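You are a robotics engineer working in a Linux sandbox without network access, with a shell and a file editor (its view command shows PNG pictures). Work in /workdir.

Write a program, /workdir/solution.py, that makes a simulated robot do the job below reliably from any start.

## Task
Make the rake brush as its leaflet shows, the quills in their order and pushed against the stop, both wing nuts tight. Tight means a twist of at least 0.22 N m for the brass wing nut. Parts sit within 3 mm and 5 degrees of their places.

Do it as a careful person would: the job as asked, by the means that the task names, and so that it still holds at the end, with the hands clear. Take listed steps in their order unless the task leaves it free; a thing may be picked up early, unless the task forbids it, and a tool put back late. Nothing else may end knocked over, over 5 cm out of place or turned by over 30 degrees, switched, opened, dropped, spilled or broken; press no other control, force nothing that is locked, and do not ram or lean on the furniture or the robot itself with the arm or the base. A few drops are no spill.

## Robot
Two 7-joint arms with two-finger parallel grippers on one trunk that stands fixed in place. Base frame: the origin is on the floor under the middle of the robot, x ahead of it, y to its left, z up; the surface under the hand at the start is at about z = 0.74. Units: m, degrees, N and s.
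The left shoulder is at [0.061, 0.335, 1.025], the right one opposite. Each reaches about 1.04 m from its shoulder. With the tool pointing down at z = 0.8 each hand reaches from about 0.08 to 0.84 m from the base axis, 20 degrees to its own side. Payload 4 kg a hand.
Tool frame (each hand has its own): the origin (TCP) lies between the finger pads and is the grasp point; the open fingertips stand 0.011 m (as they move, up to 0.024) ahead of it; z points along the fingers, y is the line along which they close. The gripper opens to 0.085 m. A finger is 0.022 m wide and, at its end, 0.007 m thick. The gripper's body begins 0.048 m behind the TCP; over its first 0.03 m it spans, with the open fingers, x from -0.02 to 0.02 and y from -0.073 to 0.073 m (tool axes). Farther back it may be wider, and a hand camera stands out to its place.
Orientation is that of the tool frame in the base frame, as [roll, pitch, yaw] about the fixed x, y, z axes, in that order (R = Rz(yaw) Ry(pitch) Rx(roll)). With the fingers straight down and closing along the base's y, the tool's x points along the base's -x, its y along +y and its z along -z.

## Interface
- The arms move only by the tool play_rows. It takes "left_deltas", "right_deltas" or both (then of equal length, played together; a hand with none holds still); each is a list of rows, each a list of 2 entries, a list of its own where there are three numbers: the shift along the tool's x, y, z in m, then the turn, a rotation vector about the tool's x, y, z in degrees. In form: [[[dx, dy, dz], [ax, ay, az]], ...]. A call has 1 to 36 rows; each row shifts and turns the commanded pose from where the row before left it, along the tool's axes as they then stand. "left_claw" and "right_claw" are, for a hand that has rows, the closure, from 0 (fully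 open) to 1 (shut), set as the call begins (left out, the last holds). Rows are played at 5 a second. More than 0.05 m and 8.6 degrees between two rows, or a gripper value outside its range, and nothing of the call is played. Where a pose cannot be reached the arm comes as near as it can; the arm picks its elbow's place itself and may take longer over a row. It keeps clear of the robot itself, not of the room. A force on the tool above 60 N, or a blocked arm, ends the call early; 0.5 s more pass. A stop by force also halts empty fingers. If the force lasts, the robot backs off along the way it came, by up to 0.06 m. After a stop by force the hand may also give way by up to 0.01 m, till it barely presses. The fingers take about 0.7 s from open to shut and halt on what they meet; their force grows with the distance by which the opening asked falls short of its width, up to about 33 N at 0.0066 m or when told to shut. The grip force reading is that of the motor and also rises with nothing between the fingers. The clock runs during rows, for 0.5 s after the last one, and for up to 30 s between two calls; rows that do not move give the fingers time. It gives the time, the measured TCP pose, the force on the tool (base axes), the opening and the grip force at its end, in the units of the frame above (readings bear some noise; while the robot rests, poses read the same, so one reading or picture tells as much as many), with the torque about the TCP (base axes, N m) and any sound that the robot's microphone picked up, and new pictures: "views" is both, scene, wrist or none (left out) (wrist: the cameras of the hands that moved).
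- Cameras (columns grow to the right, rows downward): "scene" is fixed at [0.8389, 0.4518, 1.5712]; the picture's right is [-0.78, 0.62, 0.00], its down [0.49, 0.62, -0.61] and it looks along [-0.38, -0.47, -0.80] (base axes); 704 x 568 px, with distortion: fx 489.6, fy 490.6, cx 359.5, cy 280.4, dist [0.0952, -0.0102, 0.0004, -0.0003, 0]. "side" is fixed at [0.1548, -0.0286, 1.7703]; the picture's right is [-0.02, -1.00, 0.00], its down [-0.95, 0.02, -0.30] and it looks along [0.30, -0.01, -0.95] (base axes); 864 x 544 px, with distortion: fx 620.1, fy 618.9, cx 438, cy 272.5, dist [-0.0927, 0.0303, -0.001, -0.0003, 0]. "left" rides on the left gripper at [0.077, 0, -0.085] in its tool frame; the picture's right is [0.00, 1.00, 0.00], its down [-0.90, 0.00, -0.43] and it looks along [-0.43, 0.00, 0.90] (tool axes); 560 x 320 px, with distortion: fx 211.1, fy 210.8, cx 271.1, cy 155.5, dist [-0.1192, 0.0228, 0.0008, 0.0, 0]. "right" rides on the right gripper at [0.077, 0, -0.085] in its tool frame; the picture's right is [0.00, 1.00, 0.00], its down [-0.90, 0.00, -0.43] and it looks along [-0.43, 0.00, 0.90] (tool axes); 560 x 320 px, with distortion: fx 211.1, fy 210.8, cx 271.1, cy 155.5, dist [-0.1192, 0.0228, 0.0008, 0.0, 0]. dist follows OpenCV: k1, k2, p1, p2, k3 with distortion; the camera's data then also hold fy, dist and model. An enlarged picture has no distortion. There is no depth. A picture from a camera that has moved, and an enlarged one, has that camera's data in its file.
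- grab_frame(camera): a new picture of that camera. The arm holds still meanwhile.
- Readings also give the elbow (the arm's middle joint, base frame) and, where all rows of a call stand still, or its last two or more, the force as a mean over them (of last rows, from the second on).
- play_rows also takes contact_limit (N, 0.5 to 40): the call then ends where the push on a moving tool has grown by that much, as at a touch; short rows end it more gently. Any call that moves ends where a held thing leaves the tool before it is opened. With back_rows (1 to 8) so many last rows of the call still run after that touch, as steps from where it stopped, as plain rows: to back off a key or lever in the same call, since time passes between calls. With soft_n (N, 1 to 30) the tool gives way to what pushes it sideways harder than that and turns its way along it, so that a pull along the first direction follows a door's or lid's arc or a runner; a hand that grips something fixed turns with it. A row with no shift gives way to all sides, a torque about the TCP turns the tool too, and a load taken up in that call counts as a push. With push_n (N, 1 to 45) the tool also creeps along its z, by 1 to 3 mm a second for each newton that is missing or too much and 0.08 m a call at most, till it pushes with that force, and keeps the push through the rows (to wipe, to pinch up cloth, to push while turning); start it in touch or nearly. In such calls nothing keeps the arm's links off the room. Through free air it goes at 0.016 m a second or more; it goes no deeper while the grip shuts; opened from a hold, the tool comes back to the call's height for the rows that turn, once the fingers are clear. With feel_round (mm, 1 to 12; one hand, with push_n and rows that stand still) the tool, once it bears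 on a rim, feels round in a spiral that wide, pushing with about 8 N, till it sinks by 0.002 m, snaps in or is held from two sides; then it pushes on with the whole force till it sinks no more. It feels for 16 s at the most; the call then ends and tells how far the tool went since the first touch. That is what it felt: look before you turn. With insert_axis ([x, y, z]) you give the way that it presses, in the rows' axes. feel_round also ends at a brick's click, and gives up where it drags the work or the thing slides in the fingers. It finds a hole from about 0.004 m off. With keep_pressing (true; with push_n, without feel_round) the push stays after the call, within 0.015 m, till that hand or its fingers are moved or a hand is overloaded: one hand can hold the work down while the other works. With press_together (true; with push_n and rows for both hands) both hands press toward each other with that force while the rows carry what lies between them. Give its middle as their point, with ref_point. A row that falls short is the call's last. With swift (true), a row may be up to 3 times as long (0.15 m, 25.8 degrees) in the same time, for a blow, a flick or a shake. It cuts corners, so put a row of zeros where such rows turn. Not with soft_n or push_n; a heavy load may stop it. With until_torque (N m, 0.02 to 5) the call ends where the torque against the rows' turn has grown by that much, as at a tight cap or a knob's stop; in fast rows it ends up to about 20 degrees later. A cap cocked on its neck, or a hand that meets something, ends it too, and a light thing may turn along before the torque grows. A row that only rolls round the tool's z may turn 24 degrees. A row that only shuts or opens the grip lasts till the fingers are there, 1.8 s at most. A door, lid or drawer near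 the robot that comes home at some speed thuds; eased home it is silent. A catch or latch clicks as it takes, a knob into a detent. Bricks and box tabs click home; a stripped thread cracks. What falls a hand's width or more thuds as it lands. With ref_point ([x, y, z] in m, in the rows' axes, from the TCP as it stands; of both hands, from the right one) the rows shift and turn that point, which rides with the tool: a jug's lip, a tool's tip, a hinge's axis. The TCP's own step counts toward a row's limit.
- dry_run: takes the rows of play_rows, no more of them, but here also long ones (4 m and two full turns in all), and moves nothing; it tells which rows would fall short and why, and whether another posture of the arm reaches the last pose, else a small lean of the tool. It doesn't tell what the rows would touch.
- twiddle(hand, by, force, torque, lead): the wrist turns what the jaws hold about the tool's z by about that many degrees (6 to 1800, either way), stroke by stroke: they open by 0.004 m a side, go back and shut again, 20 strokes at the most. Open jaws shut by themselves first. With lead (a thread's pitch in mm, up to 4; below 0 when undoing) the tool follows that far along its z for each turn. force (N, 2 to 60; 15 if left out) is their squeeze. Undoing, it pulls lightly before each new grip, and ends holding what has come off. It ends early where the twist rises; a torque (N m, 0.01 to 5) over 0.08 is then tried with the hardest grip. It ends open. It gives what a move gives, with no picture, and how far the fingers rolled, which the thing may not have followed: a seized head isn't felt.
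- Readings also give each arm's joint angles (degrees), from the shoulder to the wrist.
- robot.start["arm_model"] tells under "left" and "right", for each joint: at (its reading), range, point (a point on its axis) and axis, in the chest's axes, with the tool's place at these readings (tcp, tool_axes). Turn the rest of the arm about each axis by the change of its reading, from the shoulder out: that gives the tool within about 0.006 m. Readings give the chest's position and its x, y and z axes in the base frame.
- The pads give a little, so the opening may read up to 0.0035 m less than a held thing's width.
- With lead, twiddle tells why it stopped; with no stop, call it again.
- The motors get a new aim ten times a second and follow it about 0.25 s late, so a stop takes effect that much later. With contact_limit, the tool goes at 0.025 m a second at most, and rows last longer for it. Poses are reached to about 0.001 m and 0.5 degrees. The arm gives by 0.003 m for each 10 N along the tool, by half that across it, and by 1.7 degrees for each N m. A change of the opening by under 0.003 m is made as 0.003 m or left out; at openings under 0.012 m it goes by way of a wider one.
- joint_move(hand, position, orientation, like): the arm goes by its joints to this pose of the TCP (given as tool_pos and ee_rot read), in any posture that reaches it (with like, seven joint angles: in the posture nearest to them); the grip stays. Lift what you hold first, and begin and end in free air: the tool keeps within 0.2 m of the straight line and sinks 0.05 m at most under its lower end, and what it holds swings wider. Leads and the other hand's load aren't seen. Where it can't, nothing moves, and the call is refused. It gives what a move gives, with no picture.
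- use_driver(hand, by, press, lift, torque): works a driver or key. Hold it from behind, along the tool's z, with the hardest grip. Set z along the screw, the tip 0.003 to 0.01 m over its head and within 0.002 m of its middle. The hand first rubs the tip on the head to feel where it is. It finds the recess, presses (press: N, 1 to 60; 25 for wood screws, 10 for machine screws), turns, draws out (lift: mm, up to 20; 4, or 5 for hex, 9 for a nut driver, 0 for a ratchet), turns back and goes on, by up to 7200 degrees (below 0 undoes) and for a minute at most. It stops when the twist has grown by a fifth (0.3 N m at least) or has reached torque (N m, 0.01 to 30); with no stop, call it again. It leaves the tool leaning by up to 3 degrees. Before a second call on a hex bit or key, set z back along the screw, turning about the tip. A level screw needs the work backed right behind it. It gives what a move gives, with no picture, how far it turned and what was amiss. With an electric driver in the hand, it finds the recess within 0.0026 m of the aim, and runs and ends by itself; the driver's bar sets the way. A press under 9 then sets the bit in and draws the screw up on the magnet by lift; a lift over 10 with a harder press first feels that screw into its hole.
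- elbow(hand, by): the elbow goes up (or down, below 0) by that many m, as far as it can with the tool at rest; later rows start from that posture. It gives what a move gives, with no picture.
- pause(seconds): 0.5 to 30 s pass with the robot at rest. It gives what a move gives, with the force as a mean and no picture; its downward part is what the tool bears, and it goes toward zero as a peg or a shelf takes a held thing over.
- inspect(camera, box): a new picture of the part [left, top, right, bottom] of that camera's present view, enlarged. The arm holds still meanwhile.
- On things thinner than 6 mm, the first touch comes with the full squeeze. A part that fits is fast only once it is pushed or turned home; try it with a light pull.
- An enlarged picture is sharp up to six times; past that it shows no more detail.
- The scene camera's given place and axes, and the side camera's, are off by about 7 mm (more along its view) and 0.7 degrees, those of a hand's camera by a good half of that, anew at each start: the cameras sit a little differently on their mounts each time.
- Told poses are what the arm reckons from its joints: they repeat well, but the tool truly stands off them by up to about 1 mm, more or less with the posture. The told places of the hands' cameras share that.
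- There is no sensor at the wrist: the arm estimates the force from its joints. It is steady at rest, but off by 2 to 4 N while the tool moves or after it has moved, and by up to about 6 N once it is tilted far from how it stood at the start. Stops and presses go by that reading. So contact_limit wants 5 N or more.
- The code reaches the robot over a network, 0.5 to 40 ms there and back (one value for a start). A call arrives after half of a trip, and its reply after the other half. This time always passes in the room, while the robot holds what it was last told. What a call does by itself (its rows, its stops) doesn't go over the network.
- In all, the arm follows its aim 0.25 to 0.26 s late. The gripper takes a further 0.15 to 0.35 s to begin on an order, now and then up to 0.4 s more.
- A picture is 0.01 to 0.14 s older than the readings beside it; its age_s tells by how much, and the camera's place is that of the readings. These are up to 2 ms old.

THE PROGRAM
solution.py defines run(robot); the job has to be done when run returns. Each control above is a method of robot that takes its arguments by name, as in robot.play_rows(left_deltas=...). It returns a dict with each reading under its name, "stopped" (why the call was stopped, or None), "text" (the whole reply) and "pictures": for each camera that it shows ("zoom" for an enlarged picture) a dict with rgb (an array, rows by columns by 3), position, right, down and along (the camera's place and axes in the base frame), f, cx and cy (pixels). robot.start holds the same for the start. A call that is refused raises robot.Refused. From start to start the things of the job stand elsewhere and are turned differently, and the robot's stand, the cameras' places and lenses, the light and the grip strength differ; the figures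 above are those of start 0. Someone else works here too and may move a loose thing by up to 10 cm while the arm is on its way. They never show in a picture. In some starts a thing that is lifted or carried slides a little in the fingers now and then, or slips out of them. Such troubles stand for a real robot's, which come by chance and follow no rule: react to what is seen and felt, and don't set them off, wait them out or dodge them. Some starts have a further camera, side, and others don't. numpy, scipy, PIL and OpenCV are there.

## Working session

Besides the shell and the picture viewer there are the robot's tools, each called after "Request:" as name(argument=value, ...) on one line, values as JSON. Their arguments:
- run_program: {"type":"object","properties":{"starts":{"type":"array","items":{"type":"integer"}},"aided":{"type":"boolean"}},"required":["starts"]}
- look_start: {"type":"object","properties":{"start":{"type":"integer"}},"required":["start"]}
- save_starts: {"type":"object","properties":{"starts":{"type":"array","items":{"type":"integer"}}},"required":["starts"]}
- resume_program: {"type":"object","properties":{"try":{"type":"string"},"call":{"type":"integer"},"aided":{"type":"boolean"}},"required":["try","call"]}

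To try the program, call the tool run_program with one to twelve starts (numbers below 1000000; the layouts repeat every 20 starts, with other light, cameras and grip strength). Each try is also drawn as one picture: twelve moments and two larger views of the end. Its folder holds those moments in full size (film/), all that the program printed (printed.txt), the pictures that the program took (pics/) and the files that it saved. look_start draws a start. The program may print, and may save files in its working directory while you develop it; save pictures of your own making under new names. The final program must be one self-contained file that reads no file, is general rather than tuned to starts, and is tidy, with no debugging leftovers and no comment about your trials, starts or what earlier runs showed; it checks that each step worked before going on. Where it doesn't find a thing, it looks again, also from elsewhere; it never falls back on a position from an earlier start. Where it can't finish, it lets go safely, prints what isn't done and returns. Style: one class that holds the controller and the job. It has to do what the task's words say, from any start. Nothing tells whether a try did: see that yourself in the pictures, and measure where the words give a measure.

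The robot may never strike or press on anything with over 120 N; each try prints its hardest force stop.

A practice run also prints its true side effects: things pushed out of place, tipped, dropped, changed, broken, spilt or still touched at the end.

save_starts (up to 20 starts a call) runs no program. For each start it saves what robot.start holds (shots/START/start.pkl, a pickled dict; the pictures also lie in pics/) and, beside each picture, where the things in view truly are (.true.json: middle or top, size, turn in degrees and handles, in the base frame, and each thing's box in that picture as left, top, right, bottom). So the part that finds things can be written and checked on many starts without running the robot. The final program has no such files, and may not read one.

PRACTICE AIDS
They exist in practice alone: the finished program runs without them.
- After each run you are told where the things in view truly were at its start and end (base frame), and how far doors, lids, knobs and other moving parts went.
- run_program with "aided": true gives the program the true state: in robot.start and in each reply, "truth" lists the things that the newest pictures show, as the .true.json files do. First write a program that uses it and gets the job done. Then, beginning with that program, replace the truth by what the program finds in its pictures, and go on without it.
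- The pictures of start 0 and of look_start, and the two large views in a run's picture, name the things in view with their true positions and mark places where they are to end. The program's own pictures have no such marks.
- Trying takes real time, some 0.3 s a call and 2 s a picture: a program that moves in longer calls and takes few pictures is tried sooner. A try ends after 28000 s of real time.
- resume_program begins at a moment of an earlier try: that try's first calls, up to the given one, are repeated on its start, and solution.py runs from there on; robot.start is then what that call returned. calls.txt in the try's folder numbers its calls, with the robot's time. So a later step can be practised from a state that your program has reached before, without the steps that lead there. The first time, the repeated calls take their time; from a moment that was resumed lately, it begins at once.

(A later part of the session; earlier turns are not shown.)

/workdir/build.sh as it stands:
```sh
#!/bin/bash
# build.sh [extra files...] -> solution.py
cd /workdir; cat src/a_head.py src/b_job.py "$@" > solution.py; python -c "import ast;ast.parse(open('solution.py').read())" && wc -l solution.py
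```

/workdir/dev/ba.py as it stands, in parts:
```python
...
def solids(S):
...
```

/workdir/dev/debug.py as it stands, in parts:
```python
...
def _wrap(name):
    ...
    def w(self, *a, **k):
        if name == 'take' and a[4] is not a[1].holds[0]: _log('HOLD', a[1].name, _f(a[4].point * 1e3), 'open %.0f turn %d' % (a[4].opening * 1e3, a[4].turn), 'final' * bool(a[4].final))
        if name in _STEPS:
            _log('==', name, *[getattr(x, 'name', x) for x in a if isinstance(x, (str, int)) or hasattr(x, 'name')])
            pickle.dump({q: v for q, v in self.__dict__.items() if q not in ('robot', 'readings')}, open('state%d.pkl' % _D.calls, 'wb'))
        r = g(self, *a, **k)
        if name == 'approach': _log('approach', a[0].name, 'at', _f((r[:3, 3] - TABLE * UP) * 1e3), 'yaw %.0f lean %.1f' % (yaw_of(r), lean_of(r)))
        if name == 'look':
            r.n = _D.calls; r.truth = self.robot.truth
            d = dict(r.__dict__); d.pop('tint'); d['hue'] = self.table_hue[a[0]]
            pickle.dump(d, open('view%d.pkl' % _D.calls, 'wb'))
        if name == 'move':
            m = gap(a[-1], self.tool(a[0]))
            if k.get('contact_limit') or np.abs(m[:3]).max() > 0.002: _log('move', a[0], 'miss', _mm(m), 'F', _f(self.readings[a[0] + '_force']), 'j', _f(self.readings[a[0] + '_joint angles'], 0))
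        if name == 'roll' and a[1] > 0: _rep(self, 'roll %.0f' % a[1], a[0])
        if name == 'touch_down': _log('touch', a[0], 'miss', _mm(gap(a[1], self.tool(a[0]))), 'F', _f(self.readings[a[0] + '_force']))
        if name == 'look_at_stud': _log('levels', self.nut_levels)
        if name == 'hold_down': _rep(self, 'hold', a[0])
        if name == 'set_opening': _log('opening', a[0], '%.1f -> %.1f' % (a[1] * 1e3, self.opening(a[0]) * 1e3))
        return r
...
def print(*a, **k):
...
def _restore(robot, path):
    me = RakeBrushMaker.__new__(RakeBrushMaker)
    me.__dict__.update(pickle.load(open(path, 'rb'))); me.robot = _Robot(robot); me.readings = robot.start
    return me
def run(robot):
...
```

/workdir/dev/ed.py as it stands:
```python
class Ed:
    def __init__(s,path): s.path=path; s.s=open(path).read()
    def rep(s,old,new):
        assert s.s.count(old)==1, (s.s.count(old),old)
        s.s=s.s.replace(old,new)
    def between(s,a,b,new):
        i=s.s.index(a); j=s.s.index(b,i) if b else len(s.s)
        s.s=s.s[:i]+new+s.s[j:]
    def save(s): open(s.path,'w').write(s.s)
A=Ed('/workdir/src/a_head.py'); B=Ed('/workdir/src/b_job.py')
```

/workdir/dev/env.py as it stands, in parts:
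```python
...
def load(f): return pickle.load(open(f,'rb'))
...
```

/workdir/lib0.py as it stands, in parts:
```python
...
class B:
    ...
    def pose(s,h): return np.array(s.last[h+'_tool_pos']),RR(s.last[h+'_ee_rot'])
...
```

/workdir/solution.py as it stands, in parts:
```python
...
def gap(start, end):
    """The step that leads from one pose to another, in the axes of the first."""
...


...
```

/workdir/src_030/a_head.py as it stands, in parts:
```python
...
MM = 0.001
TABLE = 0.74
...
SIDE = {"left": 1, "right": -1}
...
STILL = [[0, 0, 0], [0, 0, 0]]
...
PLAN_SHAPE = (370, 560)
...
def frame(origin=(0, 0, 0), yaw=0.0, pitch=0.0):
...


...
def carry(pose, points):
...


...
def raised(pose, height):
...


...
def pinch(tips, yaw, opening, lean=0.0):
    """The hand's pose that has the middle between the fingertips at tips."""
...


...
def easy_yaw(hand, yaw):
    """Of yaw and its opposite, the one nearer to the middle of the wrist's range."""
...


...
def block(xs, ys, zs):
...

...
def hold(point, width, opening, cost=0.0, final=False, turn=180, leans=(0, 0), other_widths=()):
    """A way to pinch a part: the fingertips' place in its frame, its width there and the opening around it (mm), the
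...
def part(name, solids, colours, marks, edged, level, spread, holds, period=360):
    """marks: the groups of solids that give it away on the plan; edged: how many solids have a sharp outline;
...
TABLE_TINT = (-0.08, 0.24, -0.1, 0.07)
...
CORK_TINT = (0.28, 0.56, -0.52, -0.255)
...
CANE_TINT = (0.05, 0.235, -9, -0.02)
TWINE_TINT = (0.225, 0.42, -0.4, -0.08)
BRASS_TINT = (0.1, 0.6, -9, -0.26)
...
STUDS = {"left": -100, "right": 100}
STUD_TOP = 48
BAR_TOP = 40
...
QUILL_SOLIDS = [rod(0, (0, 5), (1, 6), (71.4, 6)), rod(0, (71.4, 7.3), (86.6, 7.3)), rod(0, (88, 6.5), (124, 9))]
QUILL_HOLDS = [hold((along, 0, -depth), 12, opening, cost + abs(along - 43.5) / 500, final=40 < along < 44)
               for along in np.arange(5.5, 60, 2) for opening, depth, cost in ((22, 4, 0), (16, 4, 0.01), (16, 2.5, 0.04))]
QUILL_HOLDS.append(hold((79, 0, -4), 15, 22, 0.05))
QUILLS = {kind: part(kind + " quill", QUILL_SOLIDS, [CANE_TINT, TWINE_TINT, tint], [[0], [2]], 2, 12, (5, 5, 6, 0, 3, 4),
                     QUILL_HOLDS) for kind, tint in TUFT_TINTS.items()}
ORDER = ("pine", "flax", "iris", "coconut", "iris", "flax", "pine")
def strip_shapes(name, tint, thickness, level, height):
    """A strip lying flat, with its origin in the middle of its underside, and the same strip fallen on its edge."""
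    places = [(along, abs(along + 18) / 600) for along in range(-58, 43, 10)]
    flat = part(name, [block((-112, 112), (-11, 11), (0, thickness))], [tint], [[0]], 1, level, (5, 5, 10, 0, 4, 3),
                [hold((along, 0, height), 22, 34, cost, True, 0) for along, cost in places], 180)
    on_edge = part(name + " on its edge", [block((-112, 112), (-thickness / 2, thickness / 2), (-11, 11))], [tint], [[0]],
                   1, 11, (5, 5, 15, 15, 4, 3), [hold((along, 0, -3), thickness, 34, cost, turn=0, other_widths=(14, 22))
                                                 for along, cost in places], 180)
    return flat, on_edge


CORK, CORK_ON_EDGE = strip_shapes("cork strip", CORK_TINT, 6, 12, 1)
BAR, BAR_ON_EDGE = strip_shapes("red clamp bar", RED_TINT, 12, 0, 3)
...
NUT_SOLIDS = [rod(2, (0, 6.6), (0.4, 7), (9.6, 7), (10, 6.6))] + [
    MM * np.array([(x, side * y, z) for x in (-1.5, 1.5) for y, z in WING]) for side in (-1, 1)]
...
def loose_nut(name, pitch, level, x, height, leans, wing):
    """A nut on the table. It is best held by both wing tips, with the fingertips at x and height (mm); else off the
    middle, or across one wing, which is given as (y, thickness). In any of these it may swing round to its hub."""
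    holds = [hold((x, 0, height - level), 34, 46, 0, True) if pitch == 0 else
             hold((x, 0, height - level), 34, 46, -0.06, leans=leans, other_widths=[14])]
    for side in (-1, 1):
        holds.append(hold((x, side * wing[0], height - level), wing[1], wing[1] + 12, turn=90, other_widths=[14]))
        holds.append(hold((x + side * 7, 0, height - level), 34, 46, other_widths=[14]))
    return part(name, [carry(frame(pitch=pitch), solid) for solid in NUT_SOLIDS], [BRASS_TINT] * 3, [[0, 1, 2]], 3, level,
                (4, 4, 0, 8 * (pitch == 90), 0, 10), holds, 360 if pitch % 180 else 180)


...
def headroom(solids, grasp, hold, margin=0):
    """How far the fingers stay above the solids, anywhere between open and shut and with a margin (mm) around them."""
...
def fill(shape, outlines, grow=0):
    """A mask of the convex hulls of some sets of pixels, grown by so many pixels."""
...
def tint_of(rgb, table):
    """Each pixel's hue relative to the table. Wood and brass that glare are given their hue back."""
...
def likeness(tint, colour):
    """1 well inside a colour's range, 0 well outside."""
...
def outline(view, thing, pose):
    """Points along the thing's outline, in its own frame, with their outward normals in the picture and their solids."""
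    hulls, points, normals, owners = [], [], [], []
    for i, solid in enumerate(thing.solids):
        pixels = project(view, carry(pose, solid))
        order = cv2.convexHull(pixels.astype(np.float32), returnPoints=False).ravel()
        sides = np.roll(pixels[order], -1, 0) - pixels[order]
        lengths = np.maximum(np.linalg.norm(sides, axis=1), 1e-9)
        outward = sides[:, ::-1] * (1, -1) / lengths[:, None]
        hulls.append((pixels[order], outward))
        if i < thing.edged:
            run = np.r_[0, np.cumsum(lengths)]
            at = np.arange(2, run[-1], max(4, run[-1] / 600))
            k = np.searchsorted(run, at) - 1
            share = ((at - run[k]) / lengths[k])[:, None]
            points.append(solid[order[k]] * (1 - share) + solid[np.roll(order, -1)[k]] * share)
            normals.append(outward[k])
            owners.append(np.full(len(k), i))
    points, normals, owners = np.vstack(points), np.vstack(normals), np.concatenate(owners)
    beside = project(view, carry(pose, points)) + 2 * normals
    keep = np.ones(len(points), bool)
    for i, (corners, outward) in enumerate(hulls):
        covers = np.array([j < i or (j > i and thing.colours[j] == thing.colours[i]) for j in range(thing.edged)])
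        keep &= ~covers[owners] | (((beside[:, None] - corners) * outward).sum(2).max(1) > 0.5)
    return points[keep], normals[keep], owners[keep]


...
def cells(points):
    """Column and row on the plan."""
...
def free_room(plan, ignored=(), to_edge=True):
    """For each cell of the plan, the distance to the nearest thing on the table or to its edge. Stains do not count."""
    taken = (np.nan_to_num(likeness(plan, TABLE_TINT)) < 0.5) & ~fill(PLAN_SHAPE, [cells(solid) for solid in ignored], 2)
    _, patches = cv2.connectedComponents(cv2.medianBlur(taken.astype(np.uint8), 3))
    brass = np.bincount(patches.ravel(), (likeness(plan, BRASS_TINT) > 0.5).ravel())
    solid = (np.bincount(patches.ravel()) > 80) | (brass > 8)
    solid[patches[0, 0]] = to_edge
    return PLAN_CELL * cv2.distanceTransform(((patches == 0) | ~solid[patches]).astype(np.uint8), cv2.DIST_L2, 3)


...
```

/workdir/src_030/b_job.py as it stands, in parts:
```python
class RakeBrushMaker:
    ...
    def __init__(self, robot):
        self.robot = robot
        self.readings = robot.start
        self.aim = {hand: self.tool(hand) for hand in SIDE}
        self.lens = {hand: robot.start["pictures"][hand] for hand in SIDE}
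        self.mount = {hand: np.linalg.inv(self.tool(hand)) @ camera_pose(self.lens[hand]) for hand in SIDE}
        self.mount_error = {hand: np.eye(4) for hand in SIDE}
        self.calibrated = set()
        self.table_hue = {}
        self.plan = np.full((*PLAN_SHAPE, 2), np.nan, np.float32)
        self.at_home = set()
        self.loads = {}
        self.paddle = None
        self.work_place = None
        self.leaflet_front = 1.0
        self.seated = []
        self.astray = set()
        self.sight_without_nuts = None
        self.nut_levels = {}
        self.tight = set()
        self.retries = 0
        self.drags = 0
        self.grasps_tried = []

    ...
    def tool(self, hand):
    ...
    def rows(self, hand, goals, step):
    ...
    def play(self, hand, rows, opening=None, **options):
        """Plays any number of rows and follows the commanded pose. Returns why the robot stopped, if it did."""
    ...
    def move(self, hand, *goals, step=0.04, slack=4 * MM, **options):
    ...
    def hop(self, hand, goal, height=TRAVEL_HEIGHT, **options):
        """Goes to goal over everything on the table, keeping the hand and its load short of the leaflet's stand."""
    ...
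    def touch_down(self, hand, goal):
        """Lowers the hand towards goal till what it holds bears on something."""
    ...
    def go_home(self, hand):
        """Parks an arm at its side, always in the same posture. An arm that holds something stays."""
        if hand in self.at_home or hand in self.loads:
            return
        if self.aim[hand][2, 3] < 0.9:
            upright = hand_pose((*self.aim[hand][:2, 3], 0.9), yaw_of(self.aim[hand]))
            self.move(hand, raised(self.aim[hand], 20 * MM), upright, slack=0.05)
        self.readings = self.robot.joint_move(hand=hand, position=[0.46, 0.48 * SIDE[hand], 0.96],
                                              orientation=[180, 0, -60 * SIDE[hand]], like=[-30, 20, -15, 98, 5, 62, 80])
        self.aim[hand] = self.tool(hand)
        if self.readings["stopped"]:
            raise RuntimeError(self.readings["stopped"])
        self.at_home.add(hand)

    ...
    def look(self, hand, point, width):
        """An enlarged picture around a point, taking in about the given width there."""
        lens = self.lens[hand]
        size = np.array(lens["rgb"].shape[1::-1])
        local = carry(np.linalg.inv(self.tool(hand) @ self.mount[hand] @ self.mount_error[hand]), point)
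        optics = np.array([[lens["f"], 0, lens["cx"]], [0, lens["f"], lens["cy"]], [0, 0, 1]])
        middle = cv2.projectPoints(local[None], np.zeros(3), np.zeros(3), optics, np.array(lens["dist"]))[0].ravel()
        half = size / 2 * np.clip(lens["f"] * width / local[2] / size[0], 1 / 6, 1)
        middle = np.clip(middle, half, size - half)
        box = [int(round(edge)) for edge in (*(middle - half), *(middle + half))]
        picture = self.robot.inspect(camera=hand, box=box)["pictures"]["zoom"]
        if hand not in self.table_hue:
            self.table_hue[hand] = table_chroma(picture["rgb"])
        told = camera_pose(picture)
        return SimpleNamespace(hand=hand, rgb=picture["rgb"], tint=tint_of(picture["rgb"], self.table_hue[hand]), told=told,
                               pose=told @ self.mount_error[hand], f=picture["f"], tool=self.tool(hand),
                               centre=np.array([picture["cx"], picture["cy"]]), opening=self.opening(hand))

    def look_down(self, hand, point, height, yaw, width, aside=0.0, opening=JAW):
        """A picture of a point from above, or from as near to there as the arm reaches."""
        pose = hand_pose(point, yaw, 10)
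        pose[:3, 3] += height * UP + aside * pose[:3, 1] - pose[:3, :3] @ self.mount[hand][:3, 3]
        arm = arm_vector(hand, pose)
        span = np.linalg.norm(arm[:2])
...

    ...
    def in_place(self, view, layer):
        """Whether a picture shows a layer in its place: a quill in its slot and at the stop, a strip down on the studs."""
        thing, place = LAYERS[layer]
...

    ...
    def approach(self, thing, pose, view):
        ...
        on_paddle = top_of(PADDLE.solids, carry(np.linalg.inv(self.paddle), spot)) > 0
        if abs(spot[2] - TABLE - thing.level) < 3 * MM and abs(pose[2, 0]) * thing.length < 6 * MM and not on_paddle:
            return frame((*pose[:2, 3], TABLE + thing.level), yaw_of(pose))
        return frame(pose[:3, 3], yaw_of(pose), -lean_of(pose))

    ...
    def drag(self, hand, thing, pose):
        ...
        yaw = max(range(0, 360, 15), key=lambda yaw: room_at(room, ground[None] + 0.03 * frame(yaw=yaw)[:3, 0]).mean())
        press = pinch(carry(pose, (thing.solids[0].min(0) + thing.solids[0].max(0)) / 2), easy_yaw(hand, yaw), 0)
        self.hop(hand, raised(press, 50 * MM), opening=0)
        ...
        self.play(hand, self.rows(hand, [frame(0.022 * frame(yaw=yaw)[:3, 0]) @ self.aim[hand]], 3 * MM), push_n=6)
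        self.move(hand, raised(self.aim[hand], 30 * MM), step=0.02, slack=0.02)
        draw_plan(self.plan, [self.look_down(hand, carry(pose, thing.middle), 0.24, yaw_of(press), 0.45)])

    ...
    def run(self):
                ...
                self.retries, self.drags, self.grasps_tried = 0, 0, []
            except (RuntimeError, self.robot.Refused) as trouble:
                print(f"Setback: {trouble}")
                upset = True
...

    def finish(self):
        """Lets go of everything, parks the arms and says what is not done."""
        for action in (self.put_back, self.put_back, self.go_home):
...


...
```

```bash
cd /workdir && cat > /tmp/e.py <<'E'
exec(open('/workdir/dev/ed.py').read())
A.rep('strip_shapes("cork strip", CORK_TINT, 6, 12, 1)','strip_shapes("cork strip", CORK_TINT, 6, 12, 0.3)')
B.rep('''        if abs(spot[2] - TABLE - thing.level) < 3 * MM and abs(pose[2, 0]) * thing.length < 6 * MM and not on_paddle:
''','''        lies_level = abs(pose[2, 0]) * thing.length < 6 * MM and not on_paddle
        if lies_level and abs(spot[2] - TABLE - thing.level) < max(3 * MM, thing.length / 42):
''')
B.between('        press = pinch(carry(pose, (thing.solids[0].min(0)', '        self.move(hand, raised(self.aim[hand], 30 * MM), step=0.02, slack=0.02)\n        draw_plan', '''        way = frame(yaw=yaw)[:3, 0]
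        core = carry(pose, (thing.solids[0].min(0) + thing.solids[0].max(0)) / 2)
        press = pinch(core + 7 * MM * way, easy_yaw(hand, yaw), 0)
        self.hop(hand, raised(press, 50 * MM), opening=0)
        self.move(hand, raised(press, 18 * MM), step=0.01, contact_limit=10)
        self.touch_down(hand, press)
        self.play(hand, [STILL] * 4 + self.rows(hand, [frame(22 * MM * way) @ self.aim[hand]], 3 * MM), push_n=6)
''')
B.rep('''        self.robot = robot
''','''        self.robot = robot
        self.troubles = (RuntimeError, ValueError, IndexError, cv2.error, robot.Refused)
''')
B.rep('''            except (RuntimeError, self.robot.Refused) as trouble:
                print(f"Setback''','''            except self.troubles as trouble:
                print(f"Setback''')
B.rep('''                except (RuntimeError, self.robot.Refused) as trouble:
''','''                except self.troubles as trouble:
''')
B.rep('''        """Lets go of everything, parks the arms and says what is not done."""''','''        """Lets go of everything, on the spot if it cannot be put back, parks the arms and says what is not done."""''')
A.save(); B.save()
D=Ed('/workdir/dev/debug.py')
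D.rep("if q not in ('robot', 'readings')}","if q not in ('robot', 'readings', 'troubles')}")
D.rep("me.readings = robot.start\n","me.readings = robot.start; me.troubles = (RuntimeError, robot.Refused)\n")
D.save()
E
python /tmp/e.py; ./build.sh; awk 'length>120{print FILENAME": "FNR": "length}' src/*.py | tr '\n' ' '; awk 'length>125{print FILENAME": "FNR": "$0}' src/*.py
```

```text
1270 solution.py
src/a_head.py: 195: 123 src/a_head.py: 197: 121 src/a_head.py: 207: 122 src/a_head.py: 208: 121 src/a_head.py: 239: 122 src/a_head.py: 345: 121 src/a_head.py: 505: 121 src/b_job.py: 122: 121 src/b_job.py: 144: 124 src/b_job.py: 208: 123 src/b_job.py: 308: 127 src/b_job.py: 401: 122 src/b_job.py: 516: 126 src/b_job.py: 549: 129 src/b_job.py: 308:             clash = [max(0, 0.5 * MM - headroom(brush, np.linalg.inv(self.paddle) @ grasp, hold, margin)) for margin in (0, 2)]
src/b_job.py: 516:         way = [raised(goal, up * MM) @ frame((ahead * MM, 0, 0)) for ahead, up in ((3, 15), (3, 5.5), (-1.4, 5.5), (-2, 0.8))]
src/b_job.py: 549:         on_bar = self.paddle @ frame((-0.45 * STUDS[hand] * MM, 0, (BAR_TOP - STUD_TOP) * MM)) @ place @ np.linalg.inv(load.grip)
```

```bash
cd /workdir && cat > /tmp/e.py <<'E'
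exec(open('/workdir/dev/ed.py').read())
A.rep('''               for along in np.arange(5.5, 60, 2) for opening, depth, cost in ((22, 4, 0), (16, 4, 0.01), (16, 2.5, 0.04))]
''','''               for along in np.arange(5.5, 60, 2)
               for opening, depth, cost in ((22, 4, 0), (16, 4, 0.01), (16, 2.5, 0.04))]
''')
A.rep('''QUILLS = {kind: part(kind + " quill", QUILL_SOLIDS, [CANE_TINT, TWINE_TINT, tint], [[0], [2]], 2, 12, (5, 5, 6, 0, 3, 4),
                     QUILL_HOLDS) for''','''QUILLS = {kind: part(kind + " quill", QUILL_SOLIDS, [CANE_TINT, TWINE_TINT, tint], [[0], [2]], 2, 12,
                     (5, 5, 6, 0, 3, 4), QUILL_HOLDS) for''')
A.between('    on_edge = part(name + " on its edge"','    return flat, on_edge','''    on_edge = part(name + " on its edge", [block((-112, 112), (-thickness / 2, thickness / 2), (-11, 11))], [tint],
                   [[0]], 1, 11, (5, 5, 15, 15, 4, 3),
                   [hold((along, 0, -3), thickness, 34, cost, False, 0, other_widths=(14, 22))
                    for along, cost in places], 180)
''')
A.rep('''    return part(name, [carry(frame(pitch=pitch), solid) for solid in NUT_SOLIDS], [BRASS_TINT] * 3, [[0, 1, 2]], 3, level,
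                (4, 4, 0, 8''','''    return part(name, [carry(frame(pitch=pitch), solid) for solid in NUT_SOLIDS], [BRASS_TINT] * 3, [[0, 1, 2]], 3,
                level, (4, 4, 0, 8''')
A.rep('''"""Points along the thing's outline, in its own frame, with their outward normals in the picture and their solids."""''','''"""Points on the thing's outline, in its own frame, with their outward normals in the picture and their solids."""''')
A.rep('''    taken = (np.nan_to_num(likeness(plan, TABLE_TINT)) < 0.5) & ~fill(PLAN_SHAPE, [cells(solid) for solid in ignored], 2)
''','''    taken = np.nan_to_num(likeness(plan, TABLE_TINT)) < 0.5
    taken &= ~fill(PLAN_SHAPE, [cells(solid) for solid in ignored], 2)
''')
B.rep('''                                              orientation=[180, 0, -60 * SIDE[hand]], like=[-30, 20, -15, 98, 5, 62, 80])
''','''                                              orientation=[180, 0, -60 * SIDE[hand]],
                                              like=[-30, 20, -15, 98, 5, 62, 80])
''')
B.between('        return SimpleNamespace(hand=hand, rgb=picture','\n    def look_down','''        return SimpleNamespace(hand=hand, rgb=picture["rgb"], tint=tint_of(picture["rgb"], self.table_hue[hand]),
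                               told=told, pose=told @ self.mount_error[hand], f=picture["f"], tool=self.tool(hand),
                               centre=np.array([picture["cx"], picture["cy"]]), opening=self.opening(hand))
''')
B.rep('''"""Whether a picture shows a layer in its place: a quill in its slot and at the stop, a strip down on the studs."""''','''"""Whether a view shows a layer in its place: a quill in its slot at the stop, a strip down on the studs."""''')
B.rep('''            clash = [max(0, 0.5 * MM - headroom(brush, np.linalg.inv(self.paddle) @ grasp, hold, margin)) for margin in (0, 2)]
''','''            clash = [max(0, 0.5 * MM - headroom(brush, np.linalg.inv(self.paddle) @ grasp, hold, margin))
                     for margin in (0, 2)]
''')
B.rep('''        way = [raised(goal, up * MM) @ frame((ahead * MM, 0, 0)) for ahead, up in ((3, 15), (3, 5.5), (-1.4, 5.5), (-2, 0.8))]
''','''        way = [raised(goal, up * MM) @ frame((ahead * MM, 0, 0))
               for ahead, up in ((3, 15), (3, 5.5), (-1.4, 5.5), (-2, 0.8))]
''')
B.rep('''        on_bar = self.paddle @ frame((-0.45 * STUDS[hand] * MM, 0, (BAR_TOP - STUD_TOP) * MM)) @ place @ np.linalg.inv(load.grip)
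''','''        inwards = frame((-0.45 * STUDS[hand] * MM, 0, (BAR_TOP - STUD_TOP) * MM))
        on_bar = self.paddle @ inwards @ place @ np.linalg.inv(load.grip)
''')
A.save(); B.save()
E
python /tmp/e.py; awk 'length>120{print FILENAME": "FNR": "$0}' src/*.py
```

```text
src/b_job.py: 403:         if origin is not None and self.opening(hand) > 1 * MM and np.abs(gap(origin, self.tool(hand))[:3]).max() > 3 * MM:
```

```bash
cd /workdir && cat > /tmp/e.py <<'E'
exec(open('/workdir/dev/ed.py').read())
B.rep('''        if origin is not None and self.opening(hand) > 1 * MM and np.abs(gap(origin, self.tool(hand))[:3]).max() > 3 * MM:
''','''        carried = origin is not None and np.abs(gap(origin, self.tool(hand))[:3]).max() > 3 * MM
        if carried and self.opening(hand) > 1 * MM:
''')
B.save()
E
python /tmp/e.py; ./build.sh; python - <<'E'
import ast,builtins,re
src=open('/workdir/solution.py').read()
g={}; exec(src,g)
tree=ast.parse(src)
names=[n.id for n in ast.walk(tree) if isinstance(n,ast.Name)]
attrs=[n.attr for n in ast.walk(tree) if isinstance(n,ast.Attribute)]
top=[k for k in g if not k.startswith('__')]
print('unused top-level:',[k for k in top if names.count(k)<(1 if callable(g[k]) or type(g[k]).__name__=='module' else 2)])
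print('unused methods:',[k for k in vars(g['RakeBrushMaker']) if not k.startswith('__') and k not in attrs])
stored={n.id for n in ast.walk(tree) if isinstance(n,ast.Name) and isinstance(n.ctx,ast.Store)}|{a.arg for n in ast.walk(tree) if isinstance(n,ast.arguments) for a in n.args+([n.vararg] if n.vararg else [])+([n.kwarg] if n.kwarg else [])+n.kwonlyargs}|{n.name for n in ast.walk(tree) if isinstance(n,(ast.FunctionDef,ast.ExceptHandler))}
print('undefined:',{n for n in names if n not in stored and n not in g and not hasattr(builtins,n)})
selfs={n.attr for n in ast.walk(tree) if isinstance(n,ast.Attribute) and isinstance(n.value,ast.Name) and n.value.id=='self'}
init={n.attr for n in ast.walk(tree) if isinstance(n,ast.Attribute) and isinstance(n.ctx,ast.Store)}
print('unknown self:',selfs-init-set(vars(g['RakeBrushMaker'])))
E
rm -rf src_031 && cp -r src src_031 && cp solution.py sol_031.py
```

```text
1278 solution.py
unused top-level: []
unused methods: []
undefined: set()
unknown self: set()
```

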